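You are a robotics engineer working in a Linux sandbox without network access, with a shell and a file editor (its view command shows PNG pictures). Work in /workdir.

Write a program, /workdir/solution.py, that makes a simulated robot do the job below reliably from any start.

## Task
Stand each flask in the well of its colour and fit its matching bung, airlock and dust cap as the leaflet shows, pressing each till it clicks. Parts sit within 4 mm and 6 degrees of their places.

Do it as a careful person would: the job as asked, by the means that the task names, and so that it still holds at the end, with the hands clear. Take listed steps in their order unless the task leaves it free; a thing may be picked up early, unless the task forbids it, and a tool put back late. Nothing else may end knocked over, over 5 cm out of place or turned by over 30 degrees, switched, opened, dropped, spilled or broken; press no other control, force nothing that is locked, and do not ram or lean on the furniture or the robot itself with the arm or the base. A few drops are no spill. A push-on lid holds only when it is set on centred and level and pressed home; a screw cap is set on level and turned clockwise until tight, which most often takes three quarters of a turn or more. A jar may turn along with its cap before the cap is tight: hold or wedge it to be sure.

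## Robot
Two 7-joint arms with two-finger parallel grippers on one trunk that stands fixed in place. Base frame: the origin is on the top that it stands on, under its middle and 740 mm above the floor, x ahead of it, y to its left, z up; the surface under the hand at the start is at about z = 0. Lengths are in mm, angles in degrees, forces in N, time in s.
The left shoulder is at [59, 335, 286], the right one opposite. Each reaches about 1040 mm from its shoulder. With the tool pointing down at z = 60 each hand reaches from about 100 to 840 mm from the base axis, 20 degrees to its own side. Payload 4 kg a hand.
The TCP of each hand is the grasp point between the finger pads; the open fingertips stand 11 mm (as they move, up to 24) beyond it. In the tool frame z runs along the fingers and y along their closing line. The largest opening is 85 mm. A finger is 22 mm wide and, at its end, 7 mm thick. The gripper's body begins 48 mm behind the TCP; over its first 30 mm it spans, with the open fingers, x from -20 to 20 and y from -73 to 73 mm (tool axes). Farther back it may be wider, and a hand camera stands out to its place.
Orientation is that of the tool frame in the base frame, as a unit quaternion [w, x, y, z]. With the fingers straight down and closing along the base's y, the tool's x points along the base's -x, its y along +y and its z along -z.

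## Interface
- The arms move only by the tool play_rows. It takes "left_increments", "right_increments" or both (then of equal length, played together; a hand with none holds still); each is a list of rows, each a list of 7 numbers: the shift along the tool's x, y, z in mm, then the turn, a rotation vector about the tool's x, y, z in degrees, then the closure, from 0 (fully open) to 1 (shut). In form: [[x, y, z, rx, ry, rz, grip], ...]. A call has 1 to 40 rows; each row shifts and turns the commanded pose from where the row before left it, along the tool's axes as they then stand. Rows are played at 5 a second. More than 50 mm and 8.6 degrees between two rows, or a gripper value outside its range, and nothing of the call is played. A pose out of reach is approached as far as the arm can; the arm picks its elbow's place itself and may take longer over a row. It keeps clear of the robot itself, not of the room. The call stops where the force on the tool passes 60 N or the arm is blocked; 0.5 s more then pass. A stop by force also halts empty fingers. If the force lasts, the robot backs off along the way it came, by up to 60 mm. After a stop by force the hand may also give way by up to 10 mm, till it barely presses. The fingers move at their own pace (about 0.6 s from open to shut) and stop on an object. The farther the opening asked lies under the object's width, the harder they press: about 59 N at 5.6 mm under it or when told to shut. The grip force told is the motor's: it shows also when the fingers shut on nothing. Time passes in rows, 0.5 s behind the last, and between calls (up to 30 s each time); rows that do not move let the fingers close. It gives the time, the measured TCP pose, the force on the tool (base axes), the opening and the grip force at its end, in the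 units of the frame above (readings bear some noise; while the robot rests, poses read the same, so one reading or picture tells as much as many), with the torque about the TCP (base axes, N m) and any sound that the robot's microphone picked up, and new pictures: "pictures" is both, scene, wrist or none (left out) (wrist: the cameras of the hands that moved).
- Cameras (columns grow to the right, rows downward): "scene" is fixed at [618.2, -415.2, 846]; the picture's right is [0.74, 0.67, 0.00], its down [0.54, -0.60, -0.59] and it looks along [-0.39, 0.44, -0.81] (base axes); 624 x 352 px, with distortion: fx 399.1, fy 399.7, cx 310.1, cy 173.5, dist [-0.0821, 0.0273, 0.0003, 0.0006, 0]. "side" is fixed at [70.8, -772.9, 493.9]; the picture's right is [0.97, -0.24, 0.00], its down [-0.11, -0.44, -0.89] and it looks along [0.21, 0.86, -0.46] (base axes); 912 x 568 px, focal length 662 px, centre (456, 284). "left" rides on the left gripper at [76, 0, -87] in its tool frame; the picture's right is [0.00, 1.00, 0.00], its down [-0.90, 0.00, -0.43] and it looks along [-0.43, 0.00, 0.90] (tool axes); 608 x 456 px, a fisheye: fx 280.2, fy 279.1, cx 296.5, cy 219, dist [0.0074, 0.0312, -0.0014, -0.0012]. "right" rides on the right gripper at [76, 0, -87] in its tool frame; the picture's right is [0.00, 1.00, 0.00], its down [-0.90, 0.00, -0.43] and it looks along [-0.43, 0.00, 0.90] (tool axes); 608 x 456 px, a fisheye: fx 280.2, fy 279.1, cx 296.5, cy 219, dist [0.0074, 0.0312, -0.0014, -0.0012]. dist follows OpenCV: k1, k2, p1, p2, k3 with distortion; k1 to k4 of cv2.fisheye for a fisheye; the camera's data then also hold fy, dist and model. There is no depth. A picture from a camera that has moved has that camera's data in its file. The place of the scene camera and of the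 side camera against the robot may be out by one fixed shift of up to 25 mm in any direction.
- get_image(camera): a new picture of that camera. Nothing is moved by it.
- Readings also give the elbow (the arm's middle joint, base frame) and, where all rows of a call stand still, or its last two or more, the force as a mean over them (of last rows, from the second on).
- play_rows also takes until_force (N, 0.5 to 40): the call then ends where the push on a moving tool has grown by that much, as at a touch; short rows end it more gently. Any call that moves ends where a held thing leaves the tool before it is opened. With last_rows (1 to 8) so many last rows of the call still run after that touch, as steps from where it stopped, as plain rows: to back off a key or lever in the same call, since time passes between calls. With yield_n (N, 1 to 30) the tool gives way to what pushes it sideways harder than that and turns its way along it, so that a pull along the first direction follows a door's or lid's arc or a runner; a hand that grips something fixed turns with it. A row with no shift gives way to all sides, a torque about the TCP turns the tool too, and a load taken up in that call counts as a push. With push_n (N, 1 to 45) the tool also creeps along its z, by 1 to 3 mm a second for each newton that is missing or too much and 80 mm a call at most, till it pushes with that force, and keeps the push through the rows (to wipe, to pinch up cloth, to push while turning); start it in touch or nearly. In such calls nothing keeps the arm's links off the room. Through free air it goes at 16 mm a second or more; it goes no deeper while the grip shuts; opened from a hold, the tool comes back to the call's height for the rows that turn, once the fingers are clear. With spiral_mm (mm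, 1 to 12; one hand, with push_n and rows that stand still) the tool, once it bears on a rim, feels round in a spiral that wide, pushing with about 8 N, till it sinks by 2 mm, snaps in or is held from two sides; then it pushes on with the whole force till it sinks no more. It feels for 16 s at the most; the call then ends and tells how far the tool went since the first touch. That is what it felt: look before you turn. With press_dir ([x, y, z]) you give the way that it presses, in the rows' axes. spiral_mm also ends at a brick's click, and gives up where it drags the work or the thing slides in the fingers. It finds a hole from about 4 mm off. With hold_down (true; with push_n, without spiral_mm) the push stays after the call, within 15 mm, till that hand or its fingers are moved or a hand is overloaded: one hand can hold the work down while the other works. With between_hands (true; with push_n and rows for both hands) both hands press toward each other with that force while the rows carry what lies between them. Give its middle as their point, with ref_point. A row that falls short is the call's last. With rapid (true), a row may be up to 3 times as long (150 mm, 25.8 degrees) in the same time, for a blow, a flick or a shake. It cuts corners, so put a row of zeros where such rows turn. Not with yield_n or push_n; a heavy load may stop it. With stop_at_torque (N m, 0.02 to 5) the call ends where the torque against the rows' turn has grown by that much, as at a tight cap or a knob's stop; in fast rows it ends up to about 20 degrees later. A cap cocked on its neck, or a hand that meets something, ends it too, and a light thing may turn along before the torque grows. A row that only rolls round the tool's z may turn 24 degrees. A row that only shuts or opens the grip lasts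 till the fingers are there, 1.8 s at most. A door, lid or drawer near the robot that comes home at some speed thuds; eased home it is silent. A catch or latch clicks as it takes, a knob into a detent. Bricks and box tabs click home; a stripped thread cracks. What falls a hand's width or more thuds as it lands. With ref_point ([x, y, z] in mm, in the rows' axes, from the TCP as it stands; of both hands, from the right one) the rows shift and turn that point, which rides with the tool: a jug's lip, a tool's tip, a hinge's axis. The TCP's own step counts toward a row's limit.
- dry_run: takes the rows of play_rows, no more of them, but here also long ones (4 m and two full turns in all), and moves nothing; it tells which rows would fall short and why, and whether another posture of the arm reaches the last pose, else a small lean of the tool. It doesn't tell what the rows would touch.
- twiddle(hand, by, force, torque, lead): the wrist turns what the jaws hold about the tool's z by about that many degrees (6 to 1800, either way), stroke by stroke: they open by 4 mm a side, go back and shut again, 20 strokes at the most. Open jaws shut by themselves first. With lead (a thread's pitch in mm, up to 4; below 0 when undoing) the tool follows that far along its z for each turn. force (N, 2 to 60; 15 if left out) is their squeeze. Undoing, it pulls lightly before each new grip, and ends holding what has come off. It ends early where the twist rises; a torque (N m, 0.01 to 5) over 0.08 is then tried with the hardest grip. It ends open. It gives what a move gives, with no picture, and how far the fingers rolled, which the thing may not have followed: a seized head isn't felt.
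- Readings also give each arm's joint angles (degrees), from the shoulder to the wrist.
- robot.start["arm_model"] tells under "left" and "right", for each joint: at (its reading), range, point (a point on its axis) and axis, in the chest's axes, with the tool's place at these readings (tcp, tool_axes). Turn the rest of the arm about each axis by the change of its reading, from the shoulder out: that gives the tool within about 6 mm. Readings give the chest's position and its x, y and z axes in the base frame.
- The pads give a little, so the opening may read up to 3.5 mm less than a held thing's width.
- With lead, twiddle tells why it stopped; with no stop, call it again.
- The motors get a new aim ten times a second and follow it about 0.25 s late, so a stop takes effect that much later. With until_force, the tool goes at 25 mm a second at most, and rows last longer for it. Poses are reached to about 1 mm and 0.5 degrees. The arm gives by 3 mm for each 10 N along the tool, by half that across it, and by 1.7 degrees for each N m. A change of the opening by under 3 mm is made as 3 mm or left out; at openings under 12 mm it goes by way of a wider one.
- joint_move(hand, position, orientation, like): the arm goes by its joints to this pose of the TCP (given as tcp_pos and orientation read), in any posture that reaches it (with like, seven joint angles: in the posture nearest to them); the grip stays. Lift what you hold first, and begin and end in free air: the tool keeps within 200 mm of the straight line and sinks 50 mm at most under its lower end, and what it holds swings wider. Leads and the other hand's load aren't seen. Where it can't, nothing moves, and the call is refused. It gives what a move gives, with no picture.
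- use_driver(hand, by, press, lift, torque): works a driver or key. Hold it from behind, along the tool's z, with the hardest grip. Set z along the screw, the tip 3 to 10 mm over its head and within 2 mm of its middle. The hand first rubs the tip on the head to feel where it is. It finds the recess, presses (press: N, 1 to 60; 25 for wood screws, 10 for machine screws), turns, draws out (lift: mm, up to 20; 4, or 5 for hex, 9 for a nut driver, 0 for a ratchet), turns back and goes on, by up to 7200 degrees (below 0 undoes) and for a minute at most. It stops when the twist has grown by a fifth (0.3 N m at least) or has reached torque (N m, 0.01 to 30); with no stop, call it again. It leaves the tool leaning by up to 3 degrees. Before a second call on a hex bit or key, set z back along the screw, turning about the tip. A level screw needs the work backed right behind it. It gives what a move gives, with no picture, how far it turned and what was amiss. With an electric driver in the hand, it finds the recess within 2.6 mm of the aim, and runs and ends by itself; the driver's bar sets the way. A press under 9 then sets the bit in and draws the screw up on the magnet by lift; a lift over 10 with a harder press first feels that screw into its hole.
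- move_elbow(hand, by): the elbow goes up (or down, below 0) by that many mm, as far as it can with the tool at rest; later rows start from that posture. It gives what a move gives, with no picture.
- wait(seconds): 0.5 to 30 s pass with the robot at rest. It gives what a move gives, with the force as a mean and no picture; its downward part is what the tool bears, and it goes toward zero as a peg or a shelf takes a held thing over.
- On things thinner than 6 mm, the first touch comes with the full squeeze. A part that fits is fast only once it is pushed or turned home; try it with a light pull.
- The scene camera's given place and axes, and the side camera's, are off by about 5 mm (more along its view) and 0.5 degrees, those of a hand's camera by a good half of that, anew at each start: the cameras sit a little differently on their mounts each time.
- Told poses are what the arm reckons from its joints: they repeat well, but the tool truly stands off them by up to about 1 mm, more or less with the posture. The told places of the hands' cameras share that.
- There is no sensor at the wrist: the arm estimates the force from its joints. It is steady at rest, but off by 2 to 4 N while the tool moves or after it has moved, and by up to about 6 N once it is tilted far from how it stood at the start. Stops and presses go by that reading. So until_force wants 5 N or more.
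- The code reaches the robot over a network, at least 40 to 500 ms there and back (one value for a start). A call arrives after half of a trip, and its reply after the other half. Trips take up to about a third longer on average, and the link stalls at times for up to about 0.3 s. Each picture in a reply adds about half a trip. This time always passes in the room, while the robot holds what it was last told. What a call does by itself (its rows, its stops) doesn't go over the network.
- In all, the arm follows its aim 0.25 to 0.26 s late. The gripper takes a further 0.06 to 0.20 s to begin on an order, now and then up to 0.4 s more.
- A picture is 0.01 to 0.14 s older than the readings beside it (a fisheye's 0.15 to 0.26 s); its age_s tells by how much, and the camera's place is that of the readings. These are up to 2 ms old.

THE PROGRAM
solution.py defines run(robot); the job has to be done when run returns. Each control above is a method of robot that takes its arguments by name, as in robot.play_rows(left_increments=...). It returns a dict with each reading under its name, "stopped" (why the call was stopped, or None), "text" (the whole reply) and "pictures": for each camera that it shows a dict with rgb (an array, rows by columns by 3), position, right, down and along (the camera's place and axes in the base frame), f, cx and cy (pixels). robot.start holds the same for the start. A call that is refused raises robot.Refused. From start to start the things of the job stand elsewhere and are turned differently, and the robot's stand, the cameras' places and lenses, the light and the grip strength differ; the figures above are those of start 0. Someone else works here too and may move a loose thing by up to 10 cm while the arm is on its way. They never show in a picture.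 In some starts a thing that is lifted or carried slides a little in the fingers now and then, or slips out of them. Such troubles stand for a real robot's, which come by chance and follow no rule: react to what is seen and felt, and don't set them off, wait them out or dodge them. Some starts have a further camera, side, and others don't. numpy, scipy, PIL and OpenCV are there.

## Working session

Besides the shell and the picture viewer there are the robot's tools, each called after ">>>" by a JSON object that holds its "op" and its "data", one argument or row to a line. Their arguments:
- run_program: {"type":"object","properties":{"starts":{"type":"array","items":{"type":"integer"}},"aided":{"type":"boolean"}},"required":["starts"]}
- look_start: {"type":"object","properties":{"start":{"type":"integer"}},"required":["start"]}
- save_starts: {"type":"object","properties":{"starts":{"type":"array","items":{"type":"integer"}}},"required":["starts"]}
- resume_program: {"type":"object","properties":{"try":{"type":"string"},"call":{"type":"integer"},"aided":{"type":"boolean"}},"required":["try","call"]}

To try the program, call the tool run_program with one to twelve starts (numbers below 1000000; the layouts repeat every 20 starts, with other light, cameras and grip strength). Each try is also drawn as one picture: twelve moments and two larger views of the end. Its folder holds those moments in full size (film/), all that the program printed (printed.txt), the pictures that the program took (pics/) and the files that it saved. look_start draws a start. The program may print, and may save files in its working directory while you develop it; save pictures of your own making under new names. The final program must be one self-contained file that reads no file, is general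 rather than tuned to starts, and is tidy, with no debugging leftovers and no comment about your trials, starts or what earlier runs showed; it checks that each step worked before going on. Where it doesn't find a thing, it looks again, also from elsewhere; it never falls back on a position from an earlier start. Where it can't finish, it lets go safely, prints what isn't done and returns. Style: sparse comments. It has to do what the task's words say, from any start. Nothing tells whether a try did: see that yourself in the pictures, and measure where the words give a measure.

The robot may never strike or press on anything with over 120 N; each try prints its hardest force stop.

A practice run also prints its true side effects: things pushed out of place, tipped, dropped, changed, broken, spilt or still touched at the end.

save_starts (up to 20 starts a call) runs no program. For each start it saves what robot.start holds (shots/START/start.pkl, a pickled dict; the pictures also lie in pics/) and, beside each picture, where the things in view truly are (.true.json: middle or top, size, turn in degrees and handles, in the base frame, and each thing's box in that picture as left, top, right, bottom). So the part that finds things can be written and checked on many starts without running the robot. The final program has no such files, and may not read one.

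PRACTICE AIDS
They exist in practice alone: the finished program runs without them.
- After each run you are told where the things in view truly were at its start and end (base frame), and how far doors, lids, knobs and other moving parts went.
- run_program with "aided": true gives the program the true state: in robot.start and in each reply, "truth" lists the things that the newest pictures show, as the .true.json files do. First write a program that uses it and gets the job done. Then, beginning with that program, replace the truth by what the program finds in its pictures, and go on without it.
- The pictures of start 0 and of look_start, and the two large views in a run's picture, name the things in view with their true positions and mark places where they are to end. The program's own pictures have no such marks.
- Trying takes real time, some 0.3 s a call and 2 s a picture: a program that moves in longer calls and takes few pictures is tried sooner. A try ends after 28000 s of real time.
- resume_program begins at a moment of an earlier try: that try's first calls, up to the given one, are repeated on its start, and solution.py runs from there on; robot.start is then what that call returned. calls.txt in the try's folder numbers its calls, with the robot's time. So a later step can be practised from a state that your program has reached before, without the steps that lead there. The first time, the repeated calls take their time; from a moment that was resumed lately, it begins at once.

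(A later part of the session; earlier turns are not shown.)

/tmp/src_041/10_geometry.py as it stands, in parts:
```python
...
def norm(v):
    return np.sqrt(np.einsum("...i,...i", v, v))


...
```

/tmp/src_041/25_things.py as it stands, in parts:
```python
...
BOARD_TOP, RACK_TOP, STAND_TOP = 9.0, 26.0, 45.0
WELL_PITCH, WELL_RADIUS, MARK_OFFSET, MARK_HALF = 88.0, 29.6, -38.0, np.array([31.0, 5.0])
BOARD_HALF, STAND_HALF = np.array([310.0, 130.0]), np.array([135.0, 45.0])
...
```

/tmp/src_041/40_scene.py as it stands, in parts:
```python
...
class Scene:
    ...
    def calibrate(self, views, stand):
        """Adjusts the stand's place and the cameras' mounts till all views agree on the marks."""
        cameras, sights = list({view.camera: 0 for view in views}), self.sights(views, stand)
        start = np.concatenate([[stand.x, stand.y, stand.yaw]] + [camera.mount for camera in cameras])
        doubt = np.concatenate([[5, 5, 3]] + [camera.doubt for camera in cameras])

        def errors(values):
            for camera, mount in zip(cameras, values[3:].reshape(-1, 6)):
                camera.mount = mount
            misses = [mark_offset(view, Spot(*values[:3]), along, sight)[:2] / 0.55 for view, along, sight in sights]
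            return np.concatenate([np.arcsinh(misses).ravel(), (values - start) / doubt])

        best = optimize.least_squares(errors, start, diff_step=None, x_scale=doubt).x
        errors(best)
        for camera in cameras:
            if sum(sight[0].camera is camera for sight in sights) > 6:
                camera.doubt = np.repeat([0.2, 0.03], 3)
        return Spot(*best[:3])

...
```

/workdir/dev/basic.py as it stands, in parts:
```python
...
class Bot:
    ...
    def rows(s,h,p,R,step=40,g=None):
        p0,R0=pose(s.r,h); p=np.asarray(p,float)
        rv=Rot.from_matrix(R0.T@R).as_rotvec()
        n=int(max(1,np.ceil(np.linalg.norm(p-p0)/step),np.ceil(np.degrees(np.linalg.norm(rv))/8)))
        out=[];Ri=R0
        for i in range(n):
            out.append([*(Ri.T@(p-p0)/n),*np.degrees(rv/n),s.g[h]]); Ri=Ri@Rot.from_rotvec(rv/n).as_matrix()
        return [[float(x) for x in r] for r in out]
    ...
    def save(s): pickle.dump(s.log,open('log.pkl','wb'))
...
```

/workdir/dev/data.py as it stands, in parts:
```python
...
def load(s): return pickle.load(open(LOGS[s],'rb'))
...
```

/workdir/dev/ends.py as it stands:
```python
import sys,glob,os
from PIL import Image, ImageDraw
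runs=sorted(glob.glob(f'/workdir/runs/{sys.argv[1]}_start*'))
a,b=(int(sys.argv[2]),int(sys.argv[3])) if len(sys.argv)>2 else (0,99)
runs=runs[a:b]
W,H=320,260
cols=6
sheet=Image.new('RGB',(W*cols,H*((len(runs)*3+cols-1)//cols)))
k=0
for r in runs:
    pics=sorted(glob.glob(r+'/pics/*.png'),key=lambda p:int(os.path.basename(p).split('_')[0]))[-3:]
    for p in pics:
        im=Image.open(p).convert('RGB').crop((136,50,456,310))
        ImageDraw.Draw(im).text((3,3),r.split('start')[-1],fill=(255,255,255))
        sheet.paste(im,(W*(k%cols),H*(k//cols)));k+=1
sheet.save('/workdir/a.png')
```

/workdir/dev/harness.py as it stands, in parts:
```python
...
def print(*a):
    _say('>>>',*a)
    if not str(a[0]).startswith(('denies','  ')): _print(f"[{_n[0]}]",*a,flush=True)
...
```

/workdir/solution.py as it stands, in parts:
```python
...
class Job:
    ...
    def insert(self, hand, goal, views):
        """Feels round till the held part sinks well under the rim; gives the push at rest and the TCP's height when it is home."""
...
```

```bash
cd /workdir && sed -n 1153,1334p solution.py
```

```text
# ---------------------------------------------------------------- planning grasps

HOVER = 75.0
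ROLLS = turn(2, np.arange(0, 360, 15))
FINGER_ROOM = {8.0: 0.0, 5.0: 1.0, 3.0: 3.0}   # room left beside a part by the open fingers: its cost


@dataclass(frozen=True, eq=False)
class Grasp:
    part: Part       # in the tool's frame
    width: float
    cost: float

    @property
    def endwise(self):
        return abs(self.part.axis[1]) > 0.7


@dataclass(frozen=True, eq=False)
class Stance:
    """A pose of the tool in which it holds a part, with a clear way straight up."""
    grasp: Grasp
    position: np.ndarray
    rot: np.ndarray
    opening: float
    cost: float
    posture: np.ndarray = None   # at hovering height


def pad_contact(part, disc):
    """How long a line of the disc surely lies between the pads, and the middle of that line."""
    radius, low, high = disc
    line = part.at(np.arange(low + 0.25, high, 0.5))
    shifted = line + np.array([(2, 0, 0), (-2, 0, 0), (0, 0, 1.5), (0, 0, -1.5)])[:, None]
    depth = fingertip_reach(2 * radius) - shifted[..., 2]
    inside = (np.abs(shifted[..., 0]) < PAD_HALF_WIDTH) & (depth > 0) & (depth < PAD_LENGTH)
    return inside.sum(1).min() / 2, line[inside.any(0)].mean(0) if inside.any() else line[0]


def fouls(part, width, solids):
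    """Whether the tool, shut on a part, comes too near to the part's wider sections or to solids in the tool's frame."""
    balls = tool_balls(width)
    own = [Cylinder(part.at(low), part.at(high), radius - 3.5 * (radius < width / 2 + 0.4)) for radius, low, high in part.kind.body]
    return clearance(own + solids, balls[:, :3], balls[:, 3], table=-np.inf) < 2.5


@functools.cache
def grasps_of(kind):
    """All sound ways to hold a kind, cheapest first."""
    found = []
    for disc, slant in itertools.product(kind.grips, np.arange(-165, 181, 15)):
        radius, low, high = disc
        axis, tip, span = turn(1, 180 - slant) @ UP, fingertip_reach(2 * radius), (high - low) / 2
        xs = np.arange(-4, 5) * (2 + span * abs(axis[0]) / 4)
        for x, depth in itertools.product(xs, np.arange(-span * abs(axis[2]) // 1, 22 + span * abs(axis[2]), 1.5 + span / 15)):
            part = Part(kind, "", np.array([x, 0, tip - depth]) + (kind.middle - low - span) * axis, axis)
            contact, middle = pad_contact(part, disc)
            if contact >= 5 and not fouls(part, 2 * radius, []):
                lever = abs((part.centre - middle) @ axis) * abs(axis[0]) if kind is FLASK or radius < 5 else 0
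                cost = 50 / contact + 0.03 * middle[0] ** 2 + 0.04 * abs(tip - 12 - middle[2]) + 4 * lever / contact + radius / 6
                found += [Grasp(part, 2 * radius, cost)] * bool(cost < 22)
    if kind is not FLASK:
        for x, skew, side, depth in grid((0, -3, 3, -6, 6), (0, -10, 10), (-90, 90), (5, 8, 11)):
            axis = heading(side + skew)
            centre = [x, 0, fingertip_reach(kind.length) - depth] + (kind.middle - kind.length / 2) * axis
            found.append(Grasp(Part(kind, "", centre, axis), kind.length, 12 + 30 / depth + abs(x) / 2 + abs(skew) / 3))
    return sorted(found, key=lambda grasp: grasp.cost)


def below(part):
    """The solids on which a part sits when fitted, wherever it is now."""
    under = KINDS[:KINDS.index(part.kind)]
    return [solid for kind in under for solid in
            replace(part, kind=kind, centre=part.at(kind.seat + kind.middle - part.kind.seat)).solids()]


@functools.cache
def fitting_grasps(kind):
    return [replace(grasp, cost=grasp.cost + 0.5 * (angle_between(grasp.part.axis, -UP) / 40) ** 2) for grasp in grasps_of(kind)
            if not grasp.endwise and grasp.part.axis[2] < 0.3 and not fouls(grasp.part, grasp.width, below(grasp.part))]


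def stances(part, grasps, ground, solids, avoid=()):
    """Clear stances at a part, about cheapest first, one for each way the tool can be turned."""
    held = np.array([[grasp.part.centre, grasp.part.axis] for grasp in grasps])
    rots = frame_along(part.axis) @ ROLLS @ transposed(frame_along(held[:, 1]))[:, None]
    positions = part.centre - apply(rots, held[:, None, 0])
    tilts = angle_between(rots[..., 2], -UP)
    costs = np.array([grasp.cost for grasp in grasps])[:, None] + (tilts / 40) ** 2
    for position, rot in avoid:
        costs = costs + 6 * (norm(positions - position) < 25) * (np.einsum("...ij,ij", rots, rot) > 2.85)
    for i, grasp in enumerate(grasps):
        tips = grid((-11, 11), (-grasp.width / 2, grasp.width / 2), [fingertip_reach(grasp.width)])
        costs[i, (placed(tips, positions[i], rots[i])[..., 2].min(-1) < max(part.skin()[:, 2].min() - 10, 1.5)) | (tilts[i] > 106)] = np.inf
    order = np.column_stack(np.unravel_index(np.argsort(costs, axis=None), costs.shape))[:np.isfinite(costs).sum()]
    solids = [solid for solid in solids if solid.distance(part.centre[None])[0] < 480]
    done = set()

    def gap(balls, position, rot, others, heights):
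        centres = placed(balls, position + np.multiply.outer(heights, UP), rot)
        low = clearance(ground, centres[0], balls[:, 3], most=4) + 1.5
        return low if low < 3.5 else clearance(others, centres.reshape(-1, 3), np.tile(balls[:, 3], len(heights)), 12, -np.inf) + 1

    for i, j in order:
        grasp, position, rot = grasps[i], positions[i, j], rots[i, j]
        key = (j, grasp.width, *np.round(held[i, 1], 2))
        if key in done:
            continue
        shut = gap(tool_balls(grasp.width), position, rot, solids, [0.0])
        if shut < 3.5:
            continue
        for room, cost in FINGER_ROOM.items():
            opening = min(grasp.width + 2 * room, FULL_OPENING)
            wide = gap(tool_balls(opening), position, rot, solids + part.solids(shrink=3), [0, 8, 18, 32, 50, HOVER])
            if wide >= 3.5:
                done.add(key)
                yield Stance(grasp, position, rot, opening, costs[i, j] + cost + 12 / (min(shut, wide) - 1))
                break


def reached(arm, options, solids, start):
    """The cheapest of the stances, with the posture for it, when the arm comes from a posture; or None."""
    if not options:
        return None
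    positions, rots = np.array([s.position for s in options]), np.array([s.rot for s in options])
    low, high = arm.postures(positions, rots), arm.postures(positions + HOVER * UP, rots)
    costs = np.array([s.cost for s in options])[:, None] + (arm.strain(low) + arm.strain(high)) / 40
    swing = norm(arm.forward((high + start) / 2)[0] - (positions[:, None] + HOVER * UP + arm.forward(start)[0]) / 2)
    costs = np.nan_to_num(costs + swing / 60 + np.abs(high - start).max(-1) / 90 + (np.abs(high - low).max(-1) / 25) ** 2, nan=np.inf, posinf=np.inf)
    for i, j in np.column_stack(np.unravel_index(np.argsort(costs, axis=None), costs.shape))[:min(np.isfinite(costs).sum(), 120)]:
        if np.abs(high[i, j] - low[i, j]).max() < 60 and arm.gap(np.array([low[i, j], high[i, j]]), solids, BODY_BALLS).min() > 6:
            return replace(options[i], cost=costs[i, j], posture=high[i, j])
    return None


class Planner:
    """Finds a hand, and its stances, to take one part and put it somewhere."""

    def __init__(self, scene, part, hands, avoid=(), gone=()):
        self.part, self.hands, self.avoid = part, hands, avoid
        gone = [part.key, *gone]
        self.ground = scene.supports[:1]
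        self.things = [solid for solid in scene.solids(without=gone) if solid is not self.ground[0]]
        self.solids = self.things + hands[0].arm.trunk(6) + hands[0].other.arm.trunk(6)
        self.on_top = [solid for key, other in scene.parts.items() if key not in gone for solid in other.solids(shrink=4)]

    def buried(self):
        return clearance(self.on_top, (self.part.skin() + np.multiply.outer([8, 20, 40], UP)[:, None]).reshape(-1, 3), 0.0, table=-np.inf) < 0

    def room(self, hand):
        """What an arm has to keep off while the other one is parked."""
        other = hand.other.arm
        return self.ground + self.things + other.column + other.solids(other.parked, rough_tool_balls(FULL_OPENING))

    def can_take(self):
        picks = list(itertools.islice(stances(self.part, grasps_of(self.part.kind), self.ground, self.solids), 30))
        return not self.buried() and any(reached(hand.arm, picks, self.room(hand), hand.posture) for hand in self.hands)

    def placing(self, hand, goal):
        """A stance in which a hand puts what it holds at the goal, or None."""
        grasp = hand.grasp if hand.grasp.endwise else replace(hand.grasp, part=replace(
            hand.grasp.part, centre=hand.grasp.part.centre * [1, 0, 1], axis=unit(hand.grasp.part.axis * [1, 0, 1])))
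        return reached(hand.arm, list(stances(goal, [grasp], self.ground, self.solids)), self.room(hand), hand.posture)

    def best(self, grasps, goal):
        """The cheapest (hand, pick, place), or None."""
        best, least, found = None, np.inf, 0
        places = functools.cache(lambda grasp: list(stances(goal, [grasp], self.ground, self.solids)))
        for pick in stances(self.part, grasps, self.ground, self.solids, self.avoid):
            if found > 5 * least - 80 or pick.cost + pick.grasp.cost > least + 3:
                break
            for hand in self.hands if places(pick.grasp) else ():
                take = reached(hand.arm, [pick], self.room(hand), hand.posture)
                if take is not None and take.cost + min(place.cost for place in places(pick.grasp)) < least:
                    place = reached(hand.arm, places(pick.grasp), self.room(hand), take.posture)
                    if place is not None and take.cost + place.cost < least:
                        best, least = (hand, take, place), take.cost + place.cost
                found += take is not None and best is not None
        return best


# ---------------------------------------------------------------- moving a hand
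```

```bash
cd /workdir && cat > dev/around.py <<'E'
import sys,glob,os,json
import numpy as np
from PIL import Image, ImageDraw
cases=[('041_start140',(81,-33,7),'red cap'),('041_start145',(224,-75,23),'yellow bung'),('042_start150',(240,140,23),'green bung'),('042_start153',(217,-240,16),'green cap'),('042_start155',(240,-239,16),'green cap'),('042_start157',(206,-45,23),'yellow bung')]
S=170;N=11
sheet=Image.new('RGB',(S*N,S*len(cases)))
for r,(run,p,name) in enumerate(cases):
    p=np.array(p,float);rows=[]
    for j in sorted(glob.glob(f'/workdir/runs/{run}/pics/*.json'),key=lambda s:int(os.path.basename(s).split('_')[0])):
        c=json.load(open(j))
        if c.get('model')!='fisheye': continue
        l=(p-c['position'])@np.column_stack([c['right'],c['down'],c['along']])
        a=np.arctan2(np.hypot(*l[:2]),l[2]);d=np.linalg.norm(l)
        s=a*np.polyval([*c['dist'][::-1],1],a*a)/np.hypot(*l[:2])
        rows.append((j,d,np.degrees(a),l[0]*s*c['f']+c['cx'],l[1]*s*c['fy']+c['cy']))
    first=next(i for i,x in enumerate(rows) if x[1]<215 and x[2]<4 and i>13)
    sel=[x for x in rows[2:14] if x[2]<45]
    sel=[min(sel,key=lambda x:x[1])]+rows[first:first+N-1]
    for k,(j,d,a,u,v) in enumerate(sel):
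        h=280*130/d
        im=Image.open(j[:-4]+'png').convert('RGB').crop((int(u-h),int(v-h),int(u+h),int(v+h))).resize((S,S))
        dr=ImageDraw.Draw(im);dr.ellipse((S/2-14,S/2-14,S/2+14,S/2+14),outline=(0,0,255))
        dr.text((2,2),f"{run[-3:]} {name} #{os.path.basename(j)[:3]}",fill=(0,0,255))
        sheet.paste(im,(S*k,S*r))
sheet.save('/workdir/a.png')
E
python3 dev/around.py
```

```text
Traceback (most recent call last):
  File "/workdir/dev/around.py", line 16, in <module>
    first=next(i for i,x in enumerate(rows) if x[1]<215 and x[2]<4 and i>13)
StopIteration
```

View /workdir/a.png

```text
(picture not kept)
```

```bash
cd /workdir && sed -i 's/x\[1\]<215 and x\[2\]<4 /175<x[1]<195 and 9<x[2]<12.5 /' dev/around.py && rm a.png && python3 dev/around.py
```

```text
(no output)
```

View /workdir/a.png

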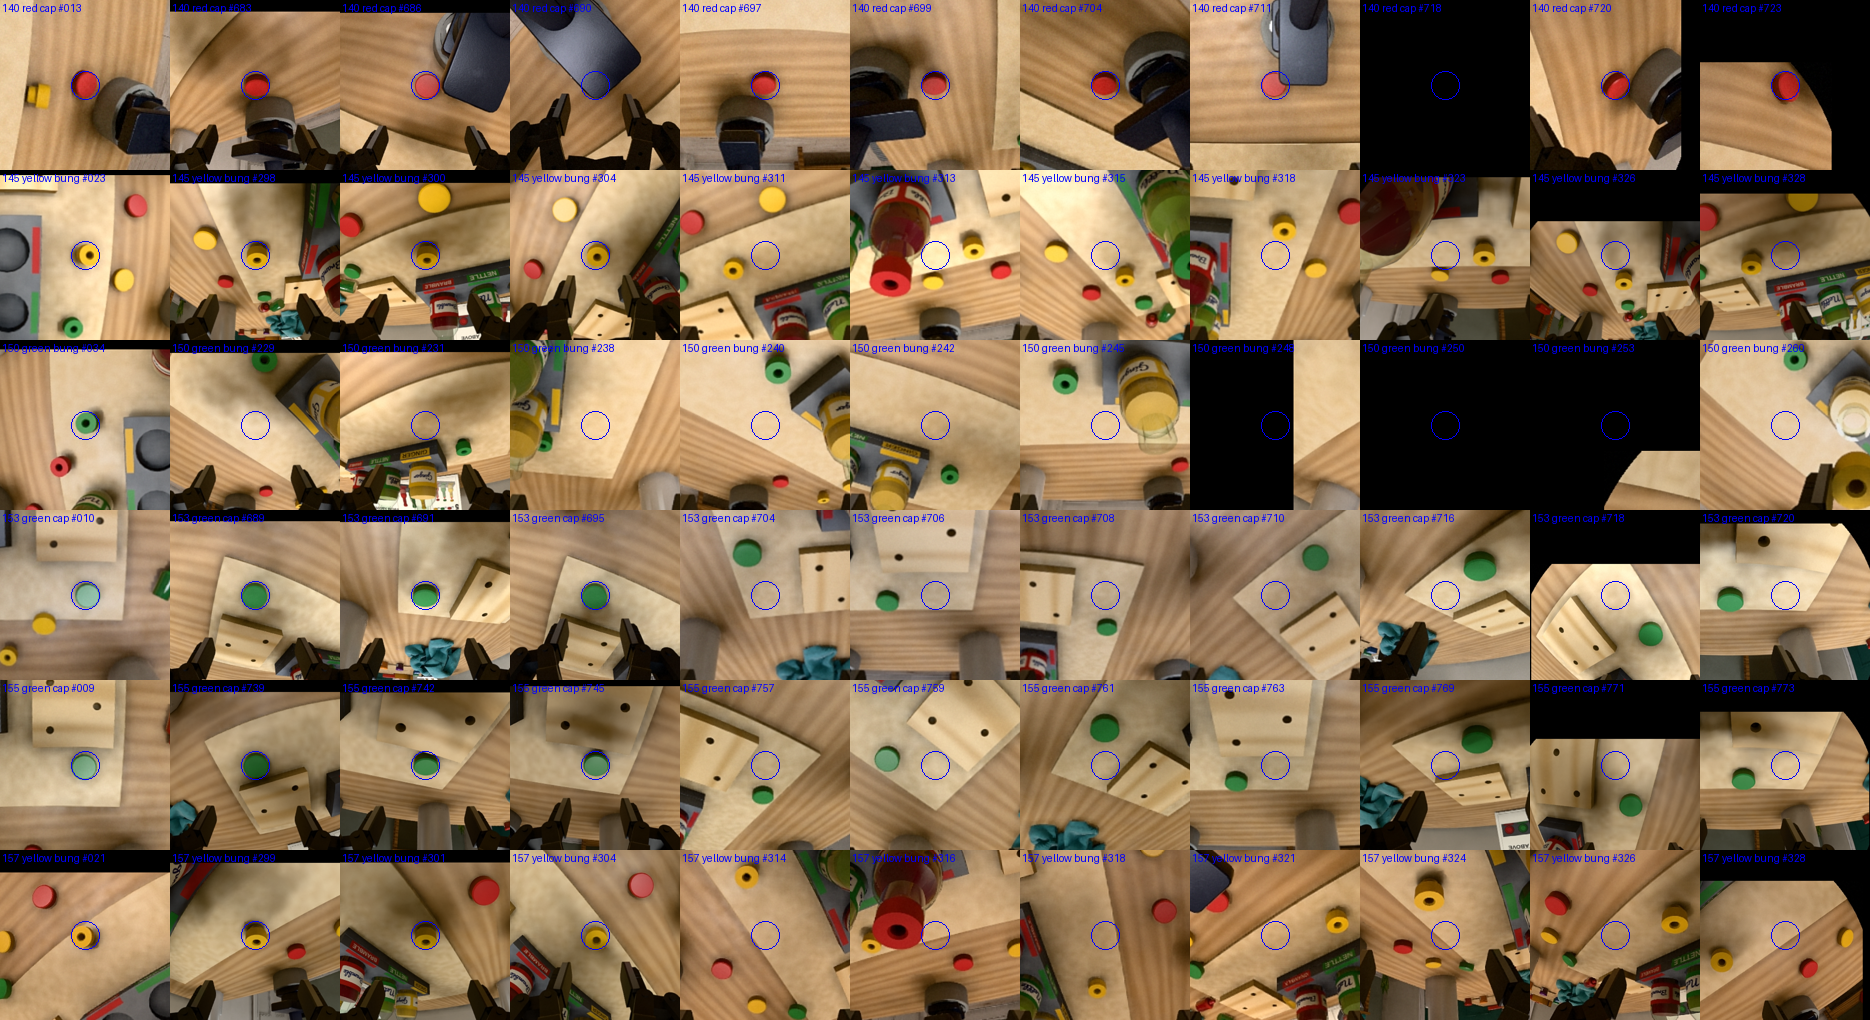

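```bash
cd /workdir && python3 - <<'E'
import sys
sys.path.insert(0,'dev')
def sub(f,a,b):
    s=open(f).read(); assert s.count(a)==1,(f,a,s.count(a)); open(f,'w').write(s.replace(a,b))
sub('src/25_things.py',"WELL_PITCH, WELL_RADIUS, MARK_OFFSET, MARK_HALF = 88.0, 29.6, -38.0,","WELL_PITCH, MARK_OFFSET, MARK_HALF = 88.0, -38.0,")
sub('src/40_scene.py',"start, diff_step=None, x_scale","start, x_scale")
E
./build.sh && diff solution.py /tmp/solution_041.py; python3 -c "import solution; print('ok')"
```

```text
386c386
< WELL_PITCH, MARK_OFFSET, MARK_HALF = 88.0, -38.0, np.array([31.0, 5.0])
---
> WELL_PITCH, WELL_RADIUS, MARK_OFFSET, MARK_HALF = 88.0, 29.6, -38.0, np.array([31.0, 5.0])
950c950
<         best = optimize.least_squares(errors, start, x_scale=doubt).x
---
>         best = optimize.least_squares(errors, start, diff_step=None, x_scale=doubt).x
ok
```

>>> {"op": "run_program", "data": {
  "starts": [5160,5162,5164,5166,5168,5171,5173,5175,5177,5179]
}}

```text
start 5160: the program ran to its end; ended at 1533 s after 776 calls; force stops 0; side effects: none; picture: runs/043_start5160/film.png
truly, at the start (base frame, mm): slate flask stand middle [367.0, 50.0, 27.0], turned 88.0 degrees; ginger flask middle [424.0, 335.0, 70.0], turned 53.0 degrees; nettle flask middle [260.0, 230.0, 70.0], turned 38.0 degrees; bramble flask middle [408.0, 249.0, 70.0], turned 92.0 degrees; rubber bung middle [158.0, -13.0, 14.0], turned 66.0 degrees; airlock middle [428.0, -125.0, 24.0], turned -29.0 degrees; dust cap middle [257.0, 39.0, 16.0], turned -126.0 degrees; rubber bung middle [210.0, 306.0, 23.0], turned 120.0 degrees; airlock middle [296.0, -354.0, 15.0], turned -90.0 degrees; dust cap middle [245.0, -206.0, 16.0], turned -176.0 degrees; rubber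 bung middle [190.0, -188.0, 23.0], turned 119.0 degrees; airlock middle [363.0, -269.0, 15.0], turned 172.0 degrees; dust cap middle [81.0, -33.0, 7.0], turned 98.0 degrees; airlock leaflet middle [617.0, 62.0, 133.0], turned -85.0 degrees; airlock parts board middle [305.0, 60.0, 13.0], turned -90.0 degrees; teal t-shirt middle [309.0, -489.0, 35.0], its own corners (two of the hem, then the upper outer ends) [[333.0, -549.0, 1.0], [286.0, -498.0, 1.0], [320.0, -383.0, 1.0], [348.0, -464.0, 1.0]], the middle of its top edge [330.0, -473.0, 77.0], 17% lying open
truly, at the end (base frame, mm): slate flask stand middle [368.0, 51.0, 27.0], turned 88.0 degrees; ginger flask middle [366.0, -37.0, 88.0], turned -41.0 degrees; nettle flask middle [369.0, 52.0, 88.0], turned 9.0 degrees; bramble flask middle [372.0, 139.0, 88.0], turned 56.0 degrees; rubber bung middle [366.0, -37.0, 151.0], turned 105.0 degrees; airlock middle [366.0, -37.0, 178.0], turned -98.0 degrees; dust cap middle [366.0, -37.0, 206.0], turned -125.0 degrees; rubber bung middle [369.0, 52.0, 151.0], turned 60.0 degrees; airlock middle [369.0, 52.0, 178.0], turned -97.0 degrees; dust cap middle [369.0, 52.0, 206.0], turned -144.0 degrees; rubber bung middle [372.0, 139.0, 151.0], turned -169.0 degrees; airlock middle [372.0, 139.0, 178.0], turned 57.0 degrees; dust cap middle [372.0, 139.0, 206.0], turned 155.0 degrees
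the fingers missed the red dust cap; looking again
All parts are fitted.

start 5162: the program ran to its end; ended at 1477 s after 735 calls; force stops 0; side effects: none; picture: runs/043_start5162/film.png
truly, at the start (base frame, mm): slate flask stand middle [339.0, 46.0, 27.0], turned 28.0 degrees; ginger flask middle [220.0, 309.0, 70.0], turned -165.0 degrees; nettle flask middle [326.0, 265.0, 70.0], turned -21.0 degrees; bramble flask middle [422.0, 227.0, 70.0], turned 37.0 degrees; rubber bung middle [245.0, -186.0, 23.0], turned -95.0 degrees; airlock middle [388.0, -132.0, 24.0], turned 93.0 degrees; dust cap middle [92.0, -112.0, 7.0], turned 163.0 degrees; rubber bung middle [313.0, 182.0, 23.0], turned -16.0 degrees; airlock middle [236.0, -277.0, 24.0], turned 175.0 degrees; dust cap middle [169.0, -285.0, 14.0], turned 146.0 degrees; rubber bung middle [182.0, 201.0, 23.0], turned 79.0 degrees; airlock middle [417.0, -217.0, 24.0], turned 43.0 degrees; dust cap middle [115.0, -29.0, 7.0], turned 76.0 degrees; airlock parts board middle [305.0, 10.0, 13.0], turned -90.0 degrees; airlock leaflet middle [622.0, 44.0, 133.0], turned -85.0 degrees; teal t-shirt middle [308.0, -539.0, 35.0], its own corners (two of the hem, then the upper outer ends) [[333.0, -599.0, 1.0], [286.0, -548.0, 1.0], [319.0, -433.0, 1.0], [348.0, -515.0, 1.0]], the middle of its top edge [330.0, -523.0, 77.0], 17% lying open
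truly, at the end (base frame, mm): slate flask stand middle [339.0, 46.0, 27.0], turned 28.0 degrees; ginger flask middle [261.0, 3.0, 88.0], turned -139.0 degrees; nettle flask middle [340.0, 46.0, 88.0], turned -76.0 degrees; bramble flask middle [417.0, 88.0, 88.0], turned 20.0 degrees; rubber bung middle [261.0, 3.0, 151.0], turned -91.0 degrees; airlock middle [261.0, 3.0, 178.0], turned 72.0 degrees; dust cap middle [261.0, 3.0, 206.0], turned -166.0 degrees; rubber bung middle [340.0, 46.0, 151.0], turned -29.0 degrees; airlock middle [340.0, 46.0, 178.0], turned -152.0 degrees; dust cap middle [340.0, 46.0, 206.0], turned -72.0 degrees; rubber bung middle [417.0, 88.0, 151.0], turned 57.0 degrees; airlock middle [417.0, 88.0, 178.0], turned -87.0 degrees; dust cap middle [417.0, 88.0, 206.0], turned 146.0 degrees
the fingers missed the yellow bung; looking again
All parts are fitted.

start 5164: the program ran to its end; ended at 1483 s after 773 calls; force stops 0; side effects: none; picture: runs/043_start5164/film.png
truly, at the start (base frame, mm): slate flask stand middle [296.0, 52.0, 27.0], turned -92.0 degrees; ginger flask middle [357.0, 358.0, 70.0], turned 36.0 degrees; nettle flask middle [192.0, 346.0, 70.0], turned -175.0 degrees; bramble flask middle [323.0, 251.0, 70.0], turned -92.0 degrees; rubber bung middle [72.0, -56.0, 14.0], turned -137.0 degrees; airlock middle [402.0, -149.0, 15.0], turned -33.0 degrees; dust cap middle [212.0, 35.0, 16.0], turned -177.0 degrees; rubber bung middle [175.0, 187.0, 23.0], turned 153.0 degrees; airlock middle [357.0, -207.0, 24.0], turned -45.0 degrees; dust cap middle [349.0, -259.0, 16.0], turned -175.0 degrees; rubber bung middle [151.0, 95.0, 23.0], turned 45.0 degrees; airlock middle [244.0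, -146.0, 40.0], turned -92.0 degrees; dust cap middle [70.0, 106.0, 7.0], turned 159.0 degrees; airlock leaflet middle [562.0, 83.0, 133.0], turned -92.0 degrees; airlock parts board middle [261.0, 53.0, 13.0], turned -92.0 degrees
truly, at the end (base frame, mm): slate flask stand middle [297.0, 52.0, 27.0], turned -92.0 degrees; ginger flask middle [301.0, 141.0, 88.0], turned -49.0 degrees; nettle flask middle [298.0, 54.0, 88.0], turned 167.0 degrees; bramble flask middle [294.0, -35.0, 88.0], turned -99.0 degrees; rubber bung middle [301.0, 141.0, 151.0], turned 116.0 degrees; airlock middle [301.0, 141.0, 178.0], turned -55.0 degrees; dust cap middle [301.0, 141.0, 206.0], turned -154.0 degrees; rubber bung middle [298.0, 54.0, 151.0], turned 106.0 degrees; airlock middle [298.0, 54.0, 178.0], turned 70.0 degrees; dust cap middle [298.0, 54.0, 206.0], turned -146.0 degrees; rubber bung middle [294.0, -35.0, 151.0], turned 16.0 degrees; airlock middle [294.0, -35.0, 178.0], turned -64.0 degrees; dust cap middle [294.0, -35.0, 206.0], turned 92.0 degrees
the red flask left the fingers; looking again
All parts are fitted.

start 5166: the program ran to its end; ended at 1199 s after 706 calls; force stops 0; side effects: none; picture: runs/043_start5166/film.png
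truly, at the start (base frame, mm): slate flask stand middle [340.0, 10.0, 27.0], turned -90.0 degrees; ginger flask middle [231.0, 314.0, 70.0], turned 56.0 degrees; nettle flask middle [390.0, 306.0, 70.0], turned -54.0 degrees; bramble flask middle [337.0, 208.0, 70.0], turned 170.0 degrees; rubber bung middle [73.0, -210.0, 14.0], turned -156.0 degrees; airlock middle [484.0, -18.0, 15.0], turned -27.0 degrees; dust cap middle [127.0, -83.0, 7.0], turned 18.0 degrees; rubber bung middle [240.0, 185.0, 23.0], turned -54.0 degrees; airlock middle [418.0, -295.0, 24.0], turned 95.0 degrees; dust cap middle [240.0, -270.0, 16.0], turned -123.0 degrees; rubber bung middle [158.0, 59.0, 14.0], turned 31.0 degrees; airlock middle [330.0, -317.0, 15.0], turned 158.0 degrees; dust cap middle [258.0, -69.0, 16.0], turned 178.0 degrees; airlock parts board middle [305.0, 10.0, 13.0], turned -90.0 degrees; airlock leaflet middle [615.0, 46.0, 133.0], turned -94.0 degrees; teal t-shirt middle [308.0, -539.0, 35.0], its own corners (two of the hem, then the upper outer ends) [[333.0, -599.0, 1.0], [286.0, -548.0, 1.0], [319.0, -433.0, 1.0], [348.0, -515.0, 1.0]], the middle of its top edge [330.0, -523.0, 77.0], 17% lying open
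truly, at the end (base frame, mm): slate flask stand middle [341.0, 10.0, 27.0], turned -90.0 degrees; ginger flask middle [341.0, 98.0, 88.0], turned -71.0 degrees; nettle flask middle [341.0, 10.0, 88.0], turned -135.0 degrees; bramble flask middle [341.0, -79.0, 88.0], turned 126.0 degrees; rubber bung middle [341.0, 98.0, 151.0], turned -123.0 degrees; airlock middle [341.0, 98.0, 178.0], turned -116.0 degrees; dust cap middle [341.0, 98.0, 206.0], turned 45.0 degrees; rubber bung middle [341.0, 10.0, 151.0], turned -60.0 degrees; airlock middle [341.0, 10.0, 178.0], turned -87.0 degrees; dust cap middle [341.0, 10.0, 206.0], turned -136.0 degrees; rubber bung middle [341.0, -79.0, 151.0], turned -15.0 degrees; airlock middle [341.0, -79.0, 178.0], turned 7.0 degrees; dust cap middle [341.0, -79.0, 206.0], turned 169.0 degrees
All parts are fitted.

start 5168: the program ran to its end; ended at 1445 s after 757 calls; force stops 0; side effects: none; picture: runs/043_start5168/film.png
truly, at the start (base frame, mm): slate flask stand middle [340.0, 10.0, 27.0], turned -90.0 degrees; ginger flask middle [412.0, 303.0, 70.0], turned 34.0 degrees; nettle flask middle [178.0, 298.0, 70.0], turned 64.0 degrees; bramble flask middle [325.0, 199.0, 70.0], turned 83.0 degrees; rubber bung middle [106.0, -55.0, 14.0], turned -61.0 degrees; airlock middle [420.0, -48.0, 24.0], turned -83.0 degrees; dust cap middle [201.0, -215.0, 16.0], turned 114.0 degrees; rubber bung middle [149.0, 15.0, 15.0], turned -87.0 degrees; airlock middle [526.0, -230.0, 15.0], turned 178.0 degrees; dust cap middle [257.0, -304.0, 15.0], turned -158.0 degrees; rubber bung middle [224.0, 123.0, 23.0], turned -142.0 degrees; airlock middle [412.0, -282.0, 24.0], turned 93.0 degrees; dust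 cap middle [204.0, -104.0, 16.0], turned -54.0 degrees; airlock leaflet middle [597.0, 123.0, 133.0], turned -91.0 degrees; airlock parts board middle [305.0, 10.0, 13.0], turned -90.0 degrees; teal t-shirt middle [308.0, -539.0, 35.0], its own corners (two of the hem, then the upper outer ends) [[333.0, -599.0, 1.0], [286.0, -548.0, 1.0], [319.0, -433.0, 1.0], [348.0, -515.0, 1.0]], the middle of its top edge [330.0, -523.0, 77.0], 17% lying open
truly, at the end (base frame, mm): slate flask stand middle [341.0, 11.0, 27.0], turned -90.0 degrees; ginger flask middle [342.0, 99.0, 88.0], turned 0.0 degrees; nettle flask middle [342.0, 12.0, 88.0], turned 57.0 degrees; bramble flask middle [342.0, -76.0, 88.0], turned 15.0 degrees; rubber bung middle [342.0, 99.0, 151.0], turned -117.0 degrees; airlock middle [342.0, 99.0, 178.0], turned 79.0 degrees; dust cap middle [342.0, 99.0, 206.0], turned 131.0 degrees; rubber bung middle [342.0, 12.0, 151.0], turned 75.0 degrees; airlock middle [342.0, 12.0, 178.0], turned 150.0 degrees; dust cap middle [342.0, 12.0, 206.0], turned 98.0 degrees; rubber bung middle [342.0, -76.0, 151.0], turned 145.0 degrees; airlock middle [342.0, -76.0, 178.0], turned -65.0 degrees; dust cap middle [342.0, -76.0, 206.0], turned -82.0 degrees
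All parts are fitted.

start 5171: the program ran to its end; ended at 1206 s after 735 calls; force stops 0; side effects: none; picture: runs/043_start5171/film.png
truly, at the start (base frame, mm): slate flask stand middle [340.0, 110.0, 27.0], turned -90.0 degrees; ginger flask middle [340.0, 407.0, 70.0], turned -161.0 degrees; nettle flask middle [231.0, 359.0, 70.0], turned 3.0 degrees; bramble flask middle [321.0, 313.0, 70.0], turned -50.0 degrees; rubber bung middle [68.0, 76.0, 14.0], turned 73.0 degrees; airlock middle [437.0, 230.0, 24.0], turned 0.0 degrees; dust cap middle [207.0, -59.0, 16.0], turned -27.0 degrees; rubber bung middle [243.0, 231.0, 23.0], turned 2.0 degrees; airlock middle [188.0, -154.0, 24.0], turned 142.0 degrees; dust cap middle [285.0, -205.0, 15.0], turned -1.0 degrees; rubber bung middle [177.0, 119.0, 23.0], turned 76.0 degrees; airlock middle [361.0, -316.0, 15.0], turned -99.0 degrees; dust cap middle [108.0, 10.0, 7.0], turned 128.0 degrees; airlock leaflet middle [608.0, 57.0, 133.0], turned -87.0 degrees; airlock parts board middle [305.0, 110.0, 13.0], turned -90.0 degrees; teal t-shirt middle [309.0, -439.0, 35.0], its own corners (two of the hem, then the upper outer ends) [[333.0, -499.0, 1.0], [286.0, -448.0, 1.0], [319.0, -333.0, 1.0], [348.0, -415.0, 1.0]], the middle of its top edge [330.0, -423.0, 77.0], 17% lying open
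truly, at the end (base frame, mm): slate flask stand middle [341.0, 111.0, 27.0], turned -90.0 degrees; ginger flask middle [341.0, 200.0, 88.0], turned -179.0 degrees; nettle flask middle [342.0, 112.0, 88.0], turned -71.0 degrees; bramble flask middle [341.0, 24.0, 88.0], turned -74.0 degrees; rubber bung middle [341.0, 200.0, 151.0], turned 87.0 degrees; airlock middle [341.0, 200.0, 178.0], turned 64.0 degrees; dust cap middle [341.0, 200.0, 206.0], turned 75.0 degrees; rubber bung middle [342.0, 112.0, 151.0], turned -25.0 degrees; airlock middle [342.0, 112.0, 178.0], turned 169.0 degrees; dust cap middle [342.0, 112.0, 206.0], turned -100.0 degrees; rubber bung middle [341.0, 24.0, 151.0], turned 36.0 degrees; airlock middle [341.0, 24.0, 178.0], turned -126.0 degrees; dust cap middle [341.0, 24.0, 206.0], turned 73.0 degrees
All parts are fitted.

start 5173: the program ran to its end; ended at 1469 s after 730 calls; force stops 0; side effects: none; picture: runs/043_start5173/film.png
truly, at the start (base frame, mm): slate flask stand middle [340.0, 10.0, 27.0], turned -90.0 degrees; ginger flask middle [287.0, 312.0, 70.0], turned 45.0 degrees; nettle flask middle [93.0, 144.0, 27.0], turned -94.0 degrees; bramble flask middle [392.0, 226.0, 70.0], turned 119.0 degrees; rubber bung middle [114.0, -106.0, 14.0], turned -130.0 degrees; airlock middle [430.0, -77.0, 24.0], turned 117.0 degrees; dust cap middle [169.0, -172.0, 14.0], turned 19.0 degrees; rubber bung middle [412.0, 300.0, 23.0], turned 177.0 degrees; airlock middle [247.0, -368.0, 15.0], turned 70.0 degrees; dust cap middle [217.0, -240.0, 16.0], turned -90.0 degrees; rubber bung middle [208.0, 39.0, 23.0], turned 12.0 degrees; airlock middle [423.0, -282.0, 24.0], turned -110.0 degrees; dust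 cap middle [235.0, -34.0, 16.0], turned 50.0 degrees; airlock leaflet middle [623.0, 82.0, 133.0], turned -90.0 degrees; airlock parts board middle [305.0, 10.0, 13.0], turned -90.0 degrees; teal t-shirt middle [308.0, -539.0, 35.0], its own corners (two of the hem, then the upper outer ends) [[333.0, -599.0, 1.0], [286.0, -548.0, 1.0], [319.0, -433.0, 1.0], [348.0, -515.0, 1.0]], the middle of its top edge [330.0, -523.0, 77.0], 17% lying open
truly, at the end (base frame, mm): slate flask stand middle [341.0, 9.0, 27.0], turned -90.0 degrees; ginger flask middle [340.0, 98.0, 88.0], turned 11.0 degrees; nettle flask middle [341.0, 9.0, 88.0], turned 113.0 degrees; bramble flask middle [340.0, -79.0, 88.0], turned 69.0 degrees; rubber bung middle [340.0, 98.0, 151.0], turned -52.0 degrees; airlock middle [340.0, 98.0, 178.0], turned 85.0 degrees; dust cap middle [340.0, 98.0, 206.0], turned 58.0 degrees; rubber bung middle [341.0, 9.0, 151.0], turned 135.0 degrees; airlock middle [341.0, 9.0, 178.0], turned 169.0 degrees; dust cap middle [341.0, 9.0, 206.0], turned -72.0 degrees; rubber bung middle [340.0, -79.0, 151.0], turned 8.0 degrees; airlock middle [340.0, -79.0, 178.0], turned 131.0 degrees; dust cap middle [340.0, -79.0, 206.0], turned 69.0 degrees
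All parts are fitted.

start 5175: the program ran to its end; ended at 1642 s after 733 calls; force stops 0; side effects: none; picture: runs/043_start5175/film.png
truly, at the start (base frame, mm): slate flask stand middle [340.0, 10.0, 27.0], turned -90.0 degrees; ginger flask middle [356.0, 306.0, 70.0], turned -67.0 degrees; nettle flask middle [189.0, 290.0, 70.0], turned 70.0 degrees; bramble flask middle [523.0, 207.0, 27.0], turned 97.0 degrees; rubber bung middle [130.0, -56.0, 14.0], turned -166.0 degrees; airlock middle [520.0, -125.0, 15.0], turned 27.0 degrees; dust cap middle [252.0, -28.0, 16.0], turned 19.0 degrees; rubber bung middle [305.0, 214.0, 23.0], turned -88.0 degrees; airlock middle [530.0, -201.0, 15.0], turned 35.0 degrees; dust cap middle [240.0, -239.0, 16.0], turned 82.0 degrees; rubber bung middle [223.0, 113.0, 23.0], turned -135.0 degrees; airlock middle [313.0, -381.0, 15.0], turned 80.0 degrees; dust cap middle [82.0, -151.0, 7.0], turned -91.0 degrees; airlock parts board middle [305.0, 10.0, 13.0], turned -90.0 degrees; airlock leaflet middle [638.0, -29.0, 133.0], turned -89.0 degrees; teal t-shirt middle [308.0, -539.0, 35.0], its own corners (two of the hem, then the upper outer ends) [[333.0, -599.0, 1.0], [286.0, -548.0, 1.0], [319.0, -433.0, 1.0], [348.0, -515.0, 1.0]], the middle of its top edge [330.0, -523.0, 77.0], 17% lying open
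truly, at the end (base frame, mm): slate flask stand middle [341.0, 10.0, 27.0], turned -90.0 degrees; ginger flask middle [342.0, 97.0, 88.0], turned -119.0 degrees; nettle flask middle [342.0, 10.0, 88.0], turned 5.0 degrees; bramble flask middle [341.0, -79.0, 88.0], turned -65.0 degrees; rubber bung middle [342.0, 97.0, 151.0], turned -152.0 degrees; airlock middle [342.0, 97.0, 178.0], turned 153.0 degrees; dust cap middle [342.0, 97.0, 206.0], turned 18.0 degrees; rubber bung middle [342.0, 10.0, 151.0], turned -107.0 degrees; airlock middle [342.0, 10.0, 178.0], turned -138.0 degrees; dust cap middle [342.0, 10.0, 206.0], turned 75.0 degrees; rubber bung middle [341.0, -79.0, 151.0], turned 179.0 degrees; airlock middle [341.0, -79.0, 178.0], turned -132.0 degrees; dust cap middle [341.0, -79.0, 206.0], turned -10.0 degrees
the yellow bung left the fingers; looking again
All parts are fitted.

start 5177: the program ran to its end; ended at 1360 s after 733 calls; force stops 0; side effects: none; picture: runs/043_start5177/film.png
truly, at the start (base frame, mm): slate flask stand middle [350.0, 13.0, 27.0], turned -89.0 degrees; ginger flask middle [214.0, 183.0, 70.0], turned 13.0 degrees; nettle flask middle [211.0, 276.0, 70.0], turned -133.0 degrees; bramble flask middle [422.0, 213.0, 70.0], turned 30.0 degrees; rubber bung middle [206.0, -45.0, 23.0], turned 103.0 degrees; airlock middle [392.0, -144.0, 24.0], turned 74.0 degrees; dust cap middle [116.0, -173.0, 7.0], turned -121.0 degrees; rubber bung middle [234.0, 112.0, 23.0], turned -89.0 degrees; airlock middle [384.0, -371.0, 15.0], turned 94.0 degrees; dust cap middle [179.0, -227.0, 13.0], turned 107.0 degrees; rubber bung middle [398.0, 349.0, 15.0], turned -2.0 degrees; airlock middle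 [280.0, -328.0, 15.0], turned 174.0 degrees; dust cap middle [107.0, -68.0, 7.0], turned -138.0 degrees; airlock leaflet middle [616.0, -58.0, 133.0], turned -90.0 degrees; airlock parts board middle [315.0, 13.0, 13.0], turned -89.0 degrees; teal t-shirt middle [308.0, -539.0, 35.0], its own corners (two of the hem, then the upper outer ends) [[333.0, -599.0, 1.0], [286.0, -548.0, 1.0], [319.0, -433.0, 1.0], [348.0, -515.0, 1.0]], the middle of its top edge [330.0, -523.0, 77.0], 17% lying open
truly, at the end (base frame, mm): slate flask stand middle [351.0, 13.0, 27.0], turned -90.0 degrees; ginger flask middle [352.0, 101.0, 88.0], turned 14.0 degrees; nettle flask middle [352.0, 13.0, 88.0], turned 162.0 degrees; bramble flask middle [353.0, -75.0, 88.0], turned 27.0 degrees; rubber bung middle [352.0, 101.0, 151.0], turned 147.0 degrees; airlock middle [352.0, 101.0, 178.0], turned 85.0 degrees; dust cap middle [352.0, 101.0, 206.0], turned -57.0 degrees; rubber bung middle [352.0, 13.0, 151.0], turned -108.0 degrees; airlock middle [352.0, 13.0, 178.0], turned 91.0 degrees; dust cap middle [352.0, 13.0, 206.0], turned -178.0 degrees; rubber bung middle [353.0, -75.0, 151.0], turned 164.0 degrees; airlock middle [353.0, -75.0, 178.0], turned -31.0 degrees; dust cap middle [353.0, -75.0, 206.0], turned -136.0 degrees
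All parts are fitted.

start 5179: the program ran to its end; ended at 1219 s after 723 calls; force stops 0; side effects: none; picture: runs/043_start5179/film.png
truly, at the start (base frame, mm): slate flask stand middle [346.0, 121.0, 27.0], turned -91.0 degrees; ginger flask middle [254.0, 415.0, 70.0], turned -97.0 degrees; nettle flask middle [223.0, 240.0, 70.0], turned 60.0 degrees; bramble flask middle [403.0, 324.0, 70.0], turned -35.0 degrees; rubber bung middle [208.0, 68.0, 23.0], turned -101.0 degrees; airlock middle [354.0, -36.0, 37.0], turned -170.0 degrees; dust cap middle [220.0, -57.0, 16.0], turned -91.0 degrees; rubber bung middle [303.0, 325.0, 23.0], turned 100.0 degrees; airlock middle [428.0, -139.0, 24.0], turned 178.0 degrees; dust cap middle [227.0, 150.0, 16.0], turned 162.0 degrees; rubber bung middle [190.0, 320.0, 23.0], turned -24.0 degrees; airlock middle [353.0, -225.0, 15.0], turned -95.0 degrees; dust cap middle [106.0, 60.0, 7.0], turned 29.0 degrees; airlock parts board middle [311.0, 121.0, 13.0], turned -91.0 degrees; airlock leaflet middle [607.0, 62.0, 133.0], turned -93.0 degrees
truly, at the end (base frame, mm): slate flask stand middle [346.0, 122.0, 27.0], turned -91.0 degrees; ginger flask middle [348.0, 210.0, 88.0], turned -159.0 degrees; nettle flask middle [346.0, 123.0, 88.0], turned 58.0 degrees; bramble flask middle [345.0, 35.0, 88.0], turned -90.0 degrees; rubber bung middle [348.0, 210.0, 151.0], turned -86.0 degrees; airlock middle [348.0, 210.0, 178.0], turned -149.0 degrees; dust cap middle [348.0, 210.0, 206.0], turned -46.0 degrees; rubber bung middle [346.0, 123.0, 151.0], turned 48.0 degrees; airlock middle [346.0, 123.0, 178.0], turned -105.0 degrees; dust cap middle [346.0, 123.0, 206.0], turned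 107.0 degrees; rubber bung middle [345.0, 35.0, 151.0], turned -67.0 degrees; airlock middle [345.0, 35.0, 178.0], turned 59.0 degrees; dust cap middle [345.0, 35.0, 206.0], turned 23.0 degrees
All parts are fitted.
```

```bash
cd /workdir && cmp solution.py runs/043_start5179/solution.py && echo same && python3 dev/ends.py 043 && cp a.png b.png && python3 - <<'E'
import re
s=open('dev/around.py').read()
s=re.sub(r"cases=\[.*\]\n","cases=[('043_start5160',(81,-33,7),'red cap'),('043_start5162',(245,-186,23),'yellow bung'),('043_start5164',(323,251,54),'red flask'),('043_start5175',(130,-56,14),'yellow bung')]\n",s,count=1)
s=s.replace("175<x[1]<195","175<x[1]<245")
exec(s)
E
```

```text
same
```

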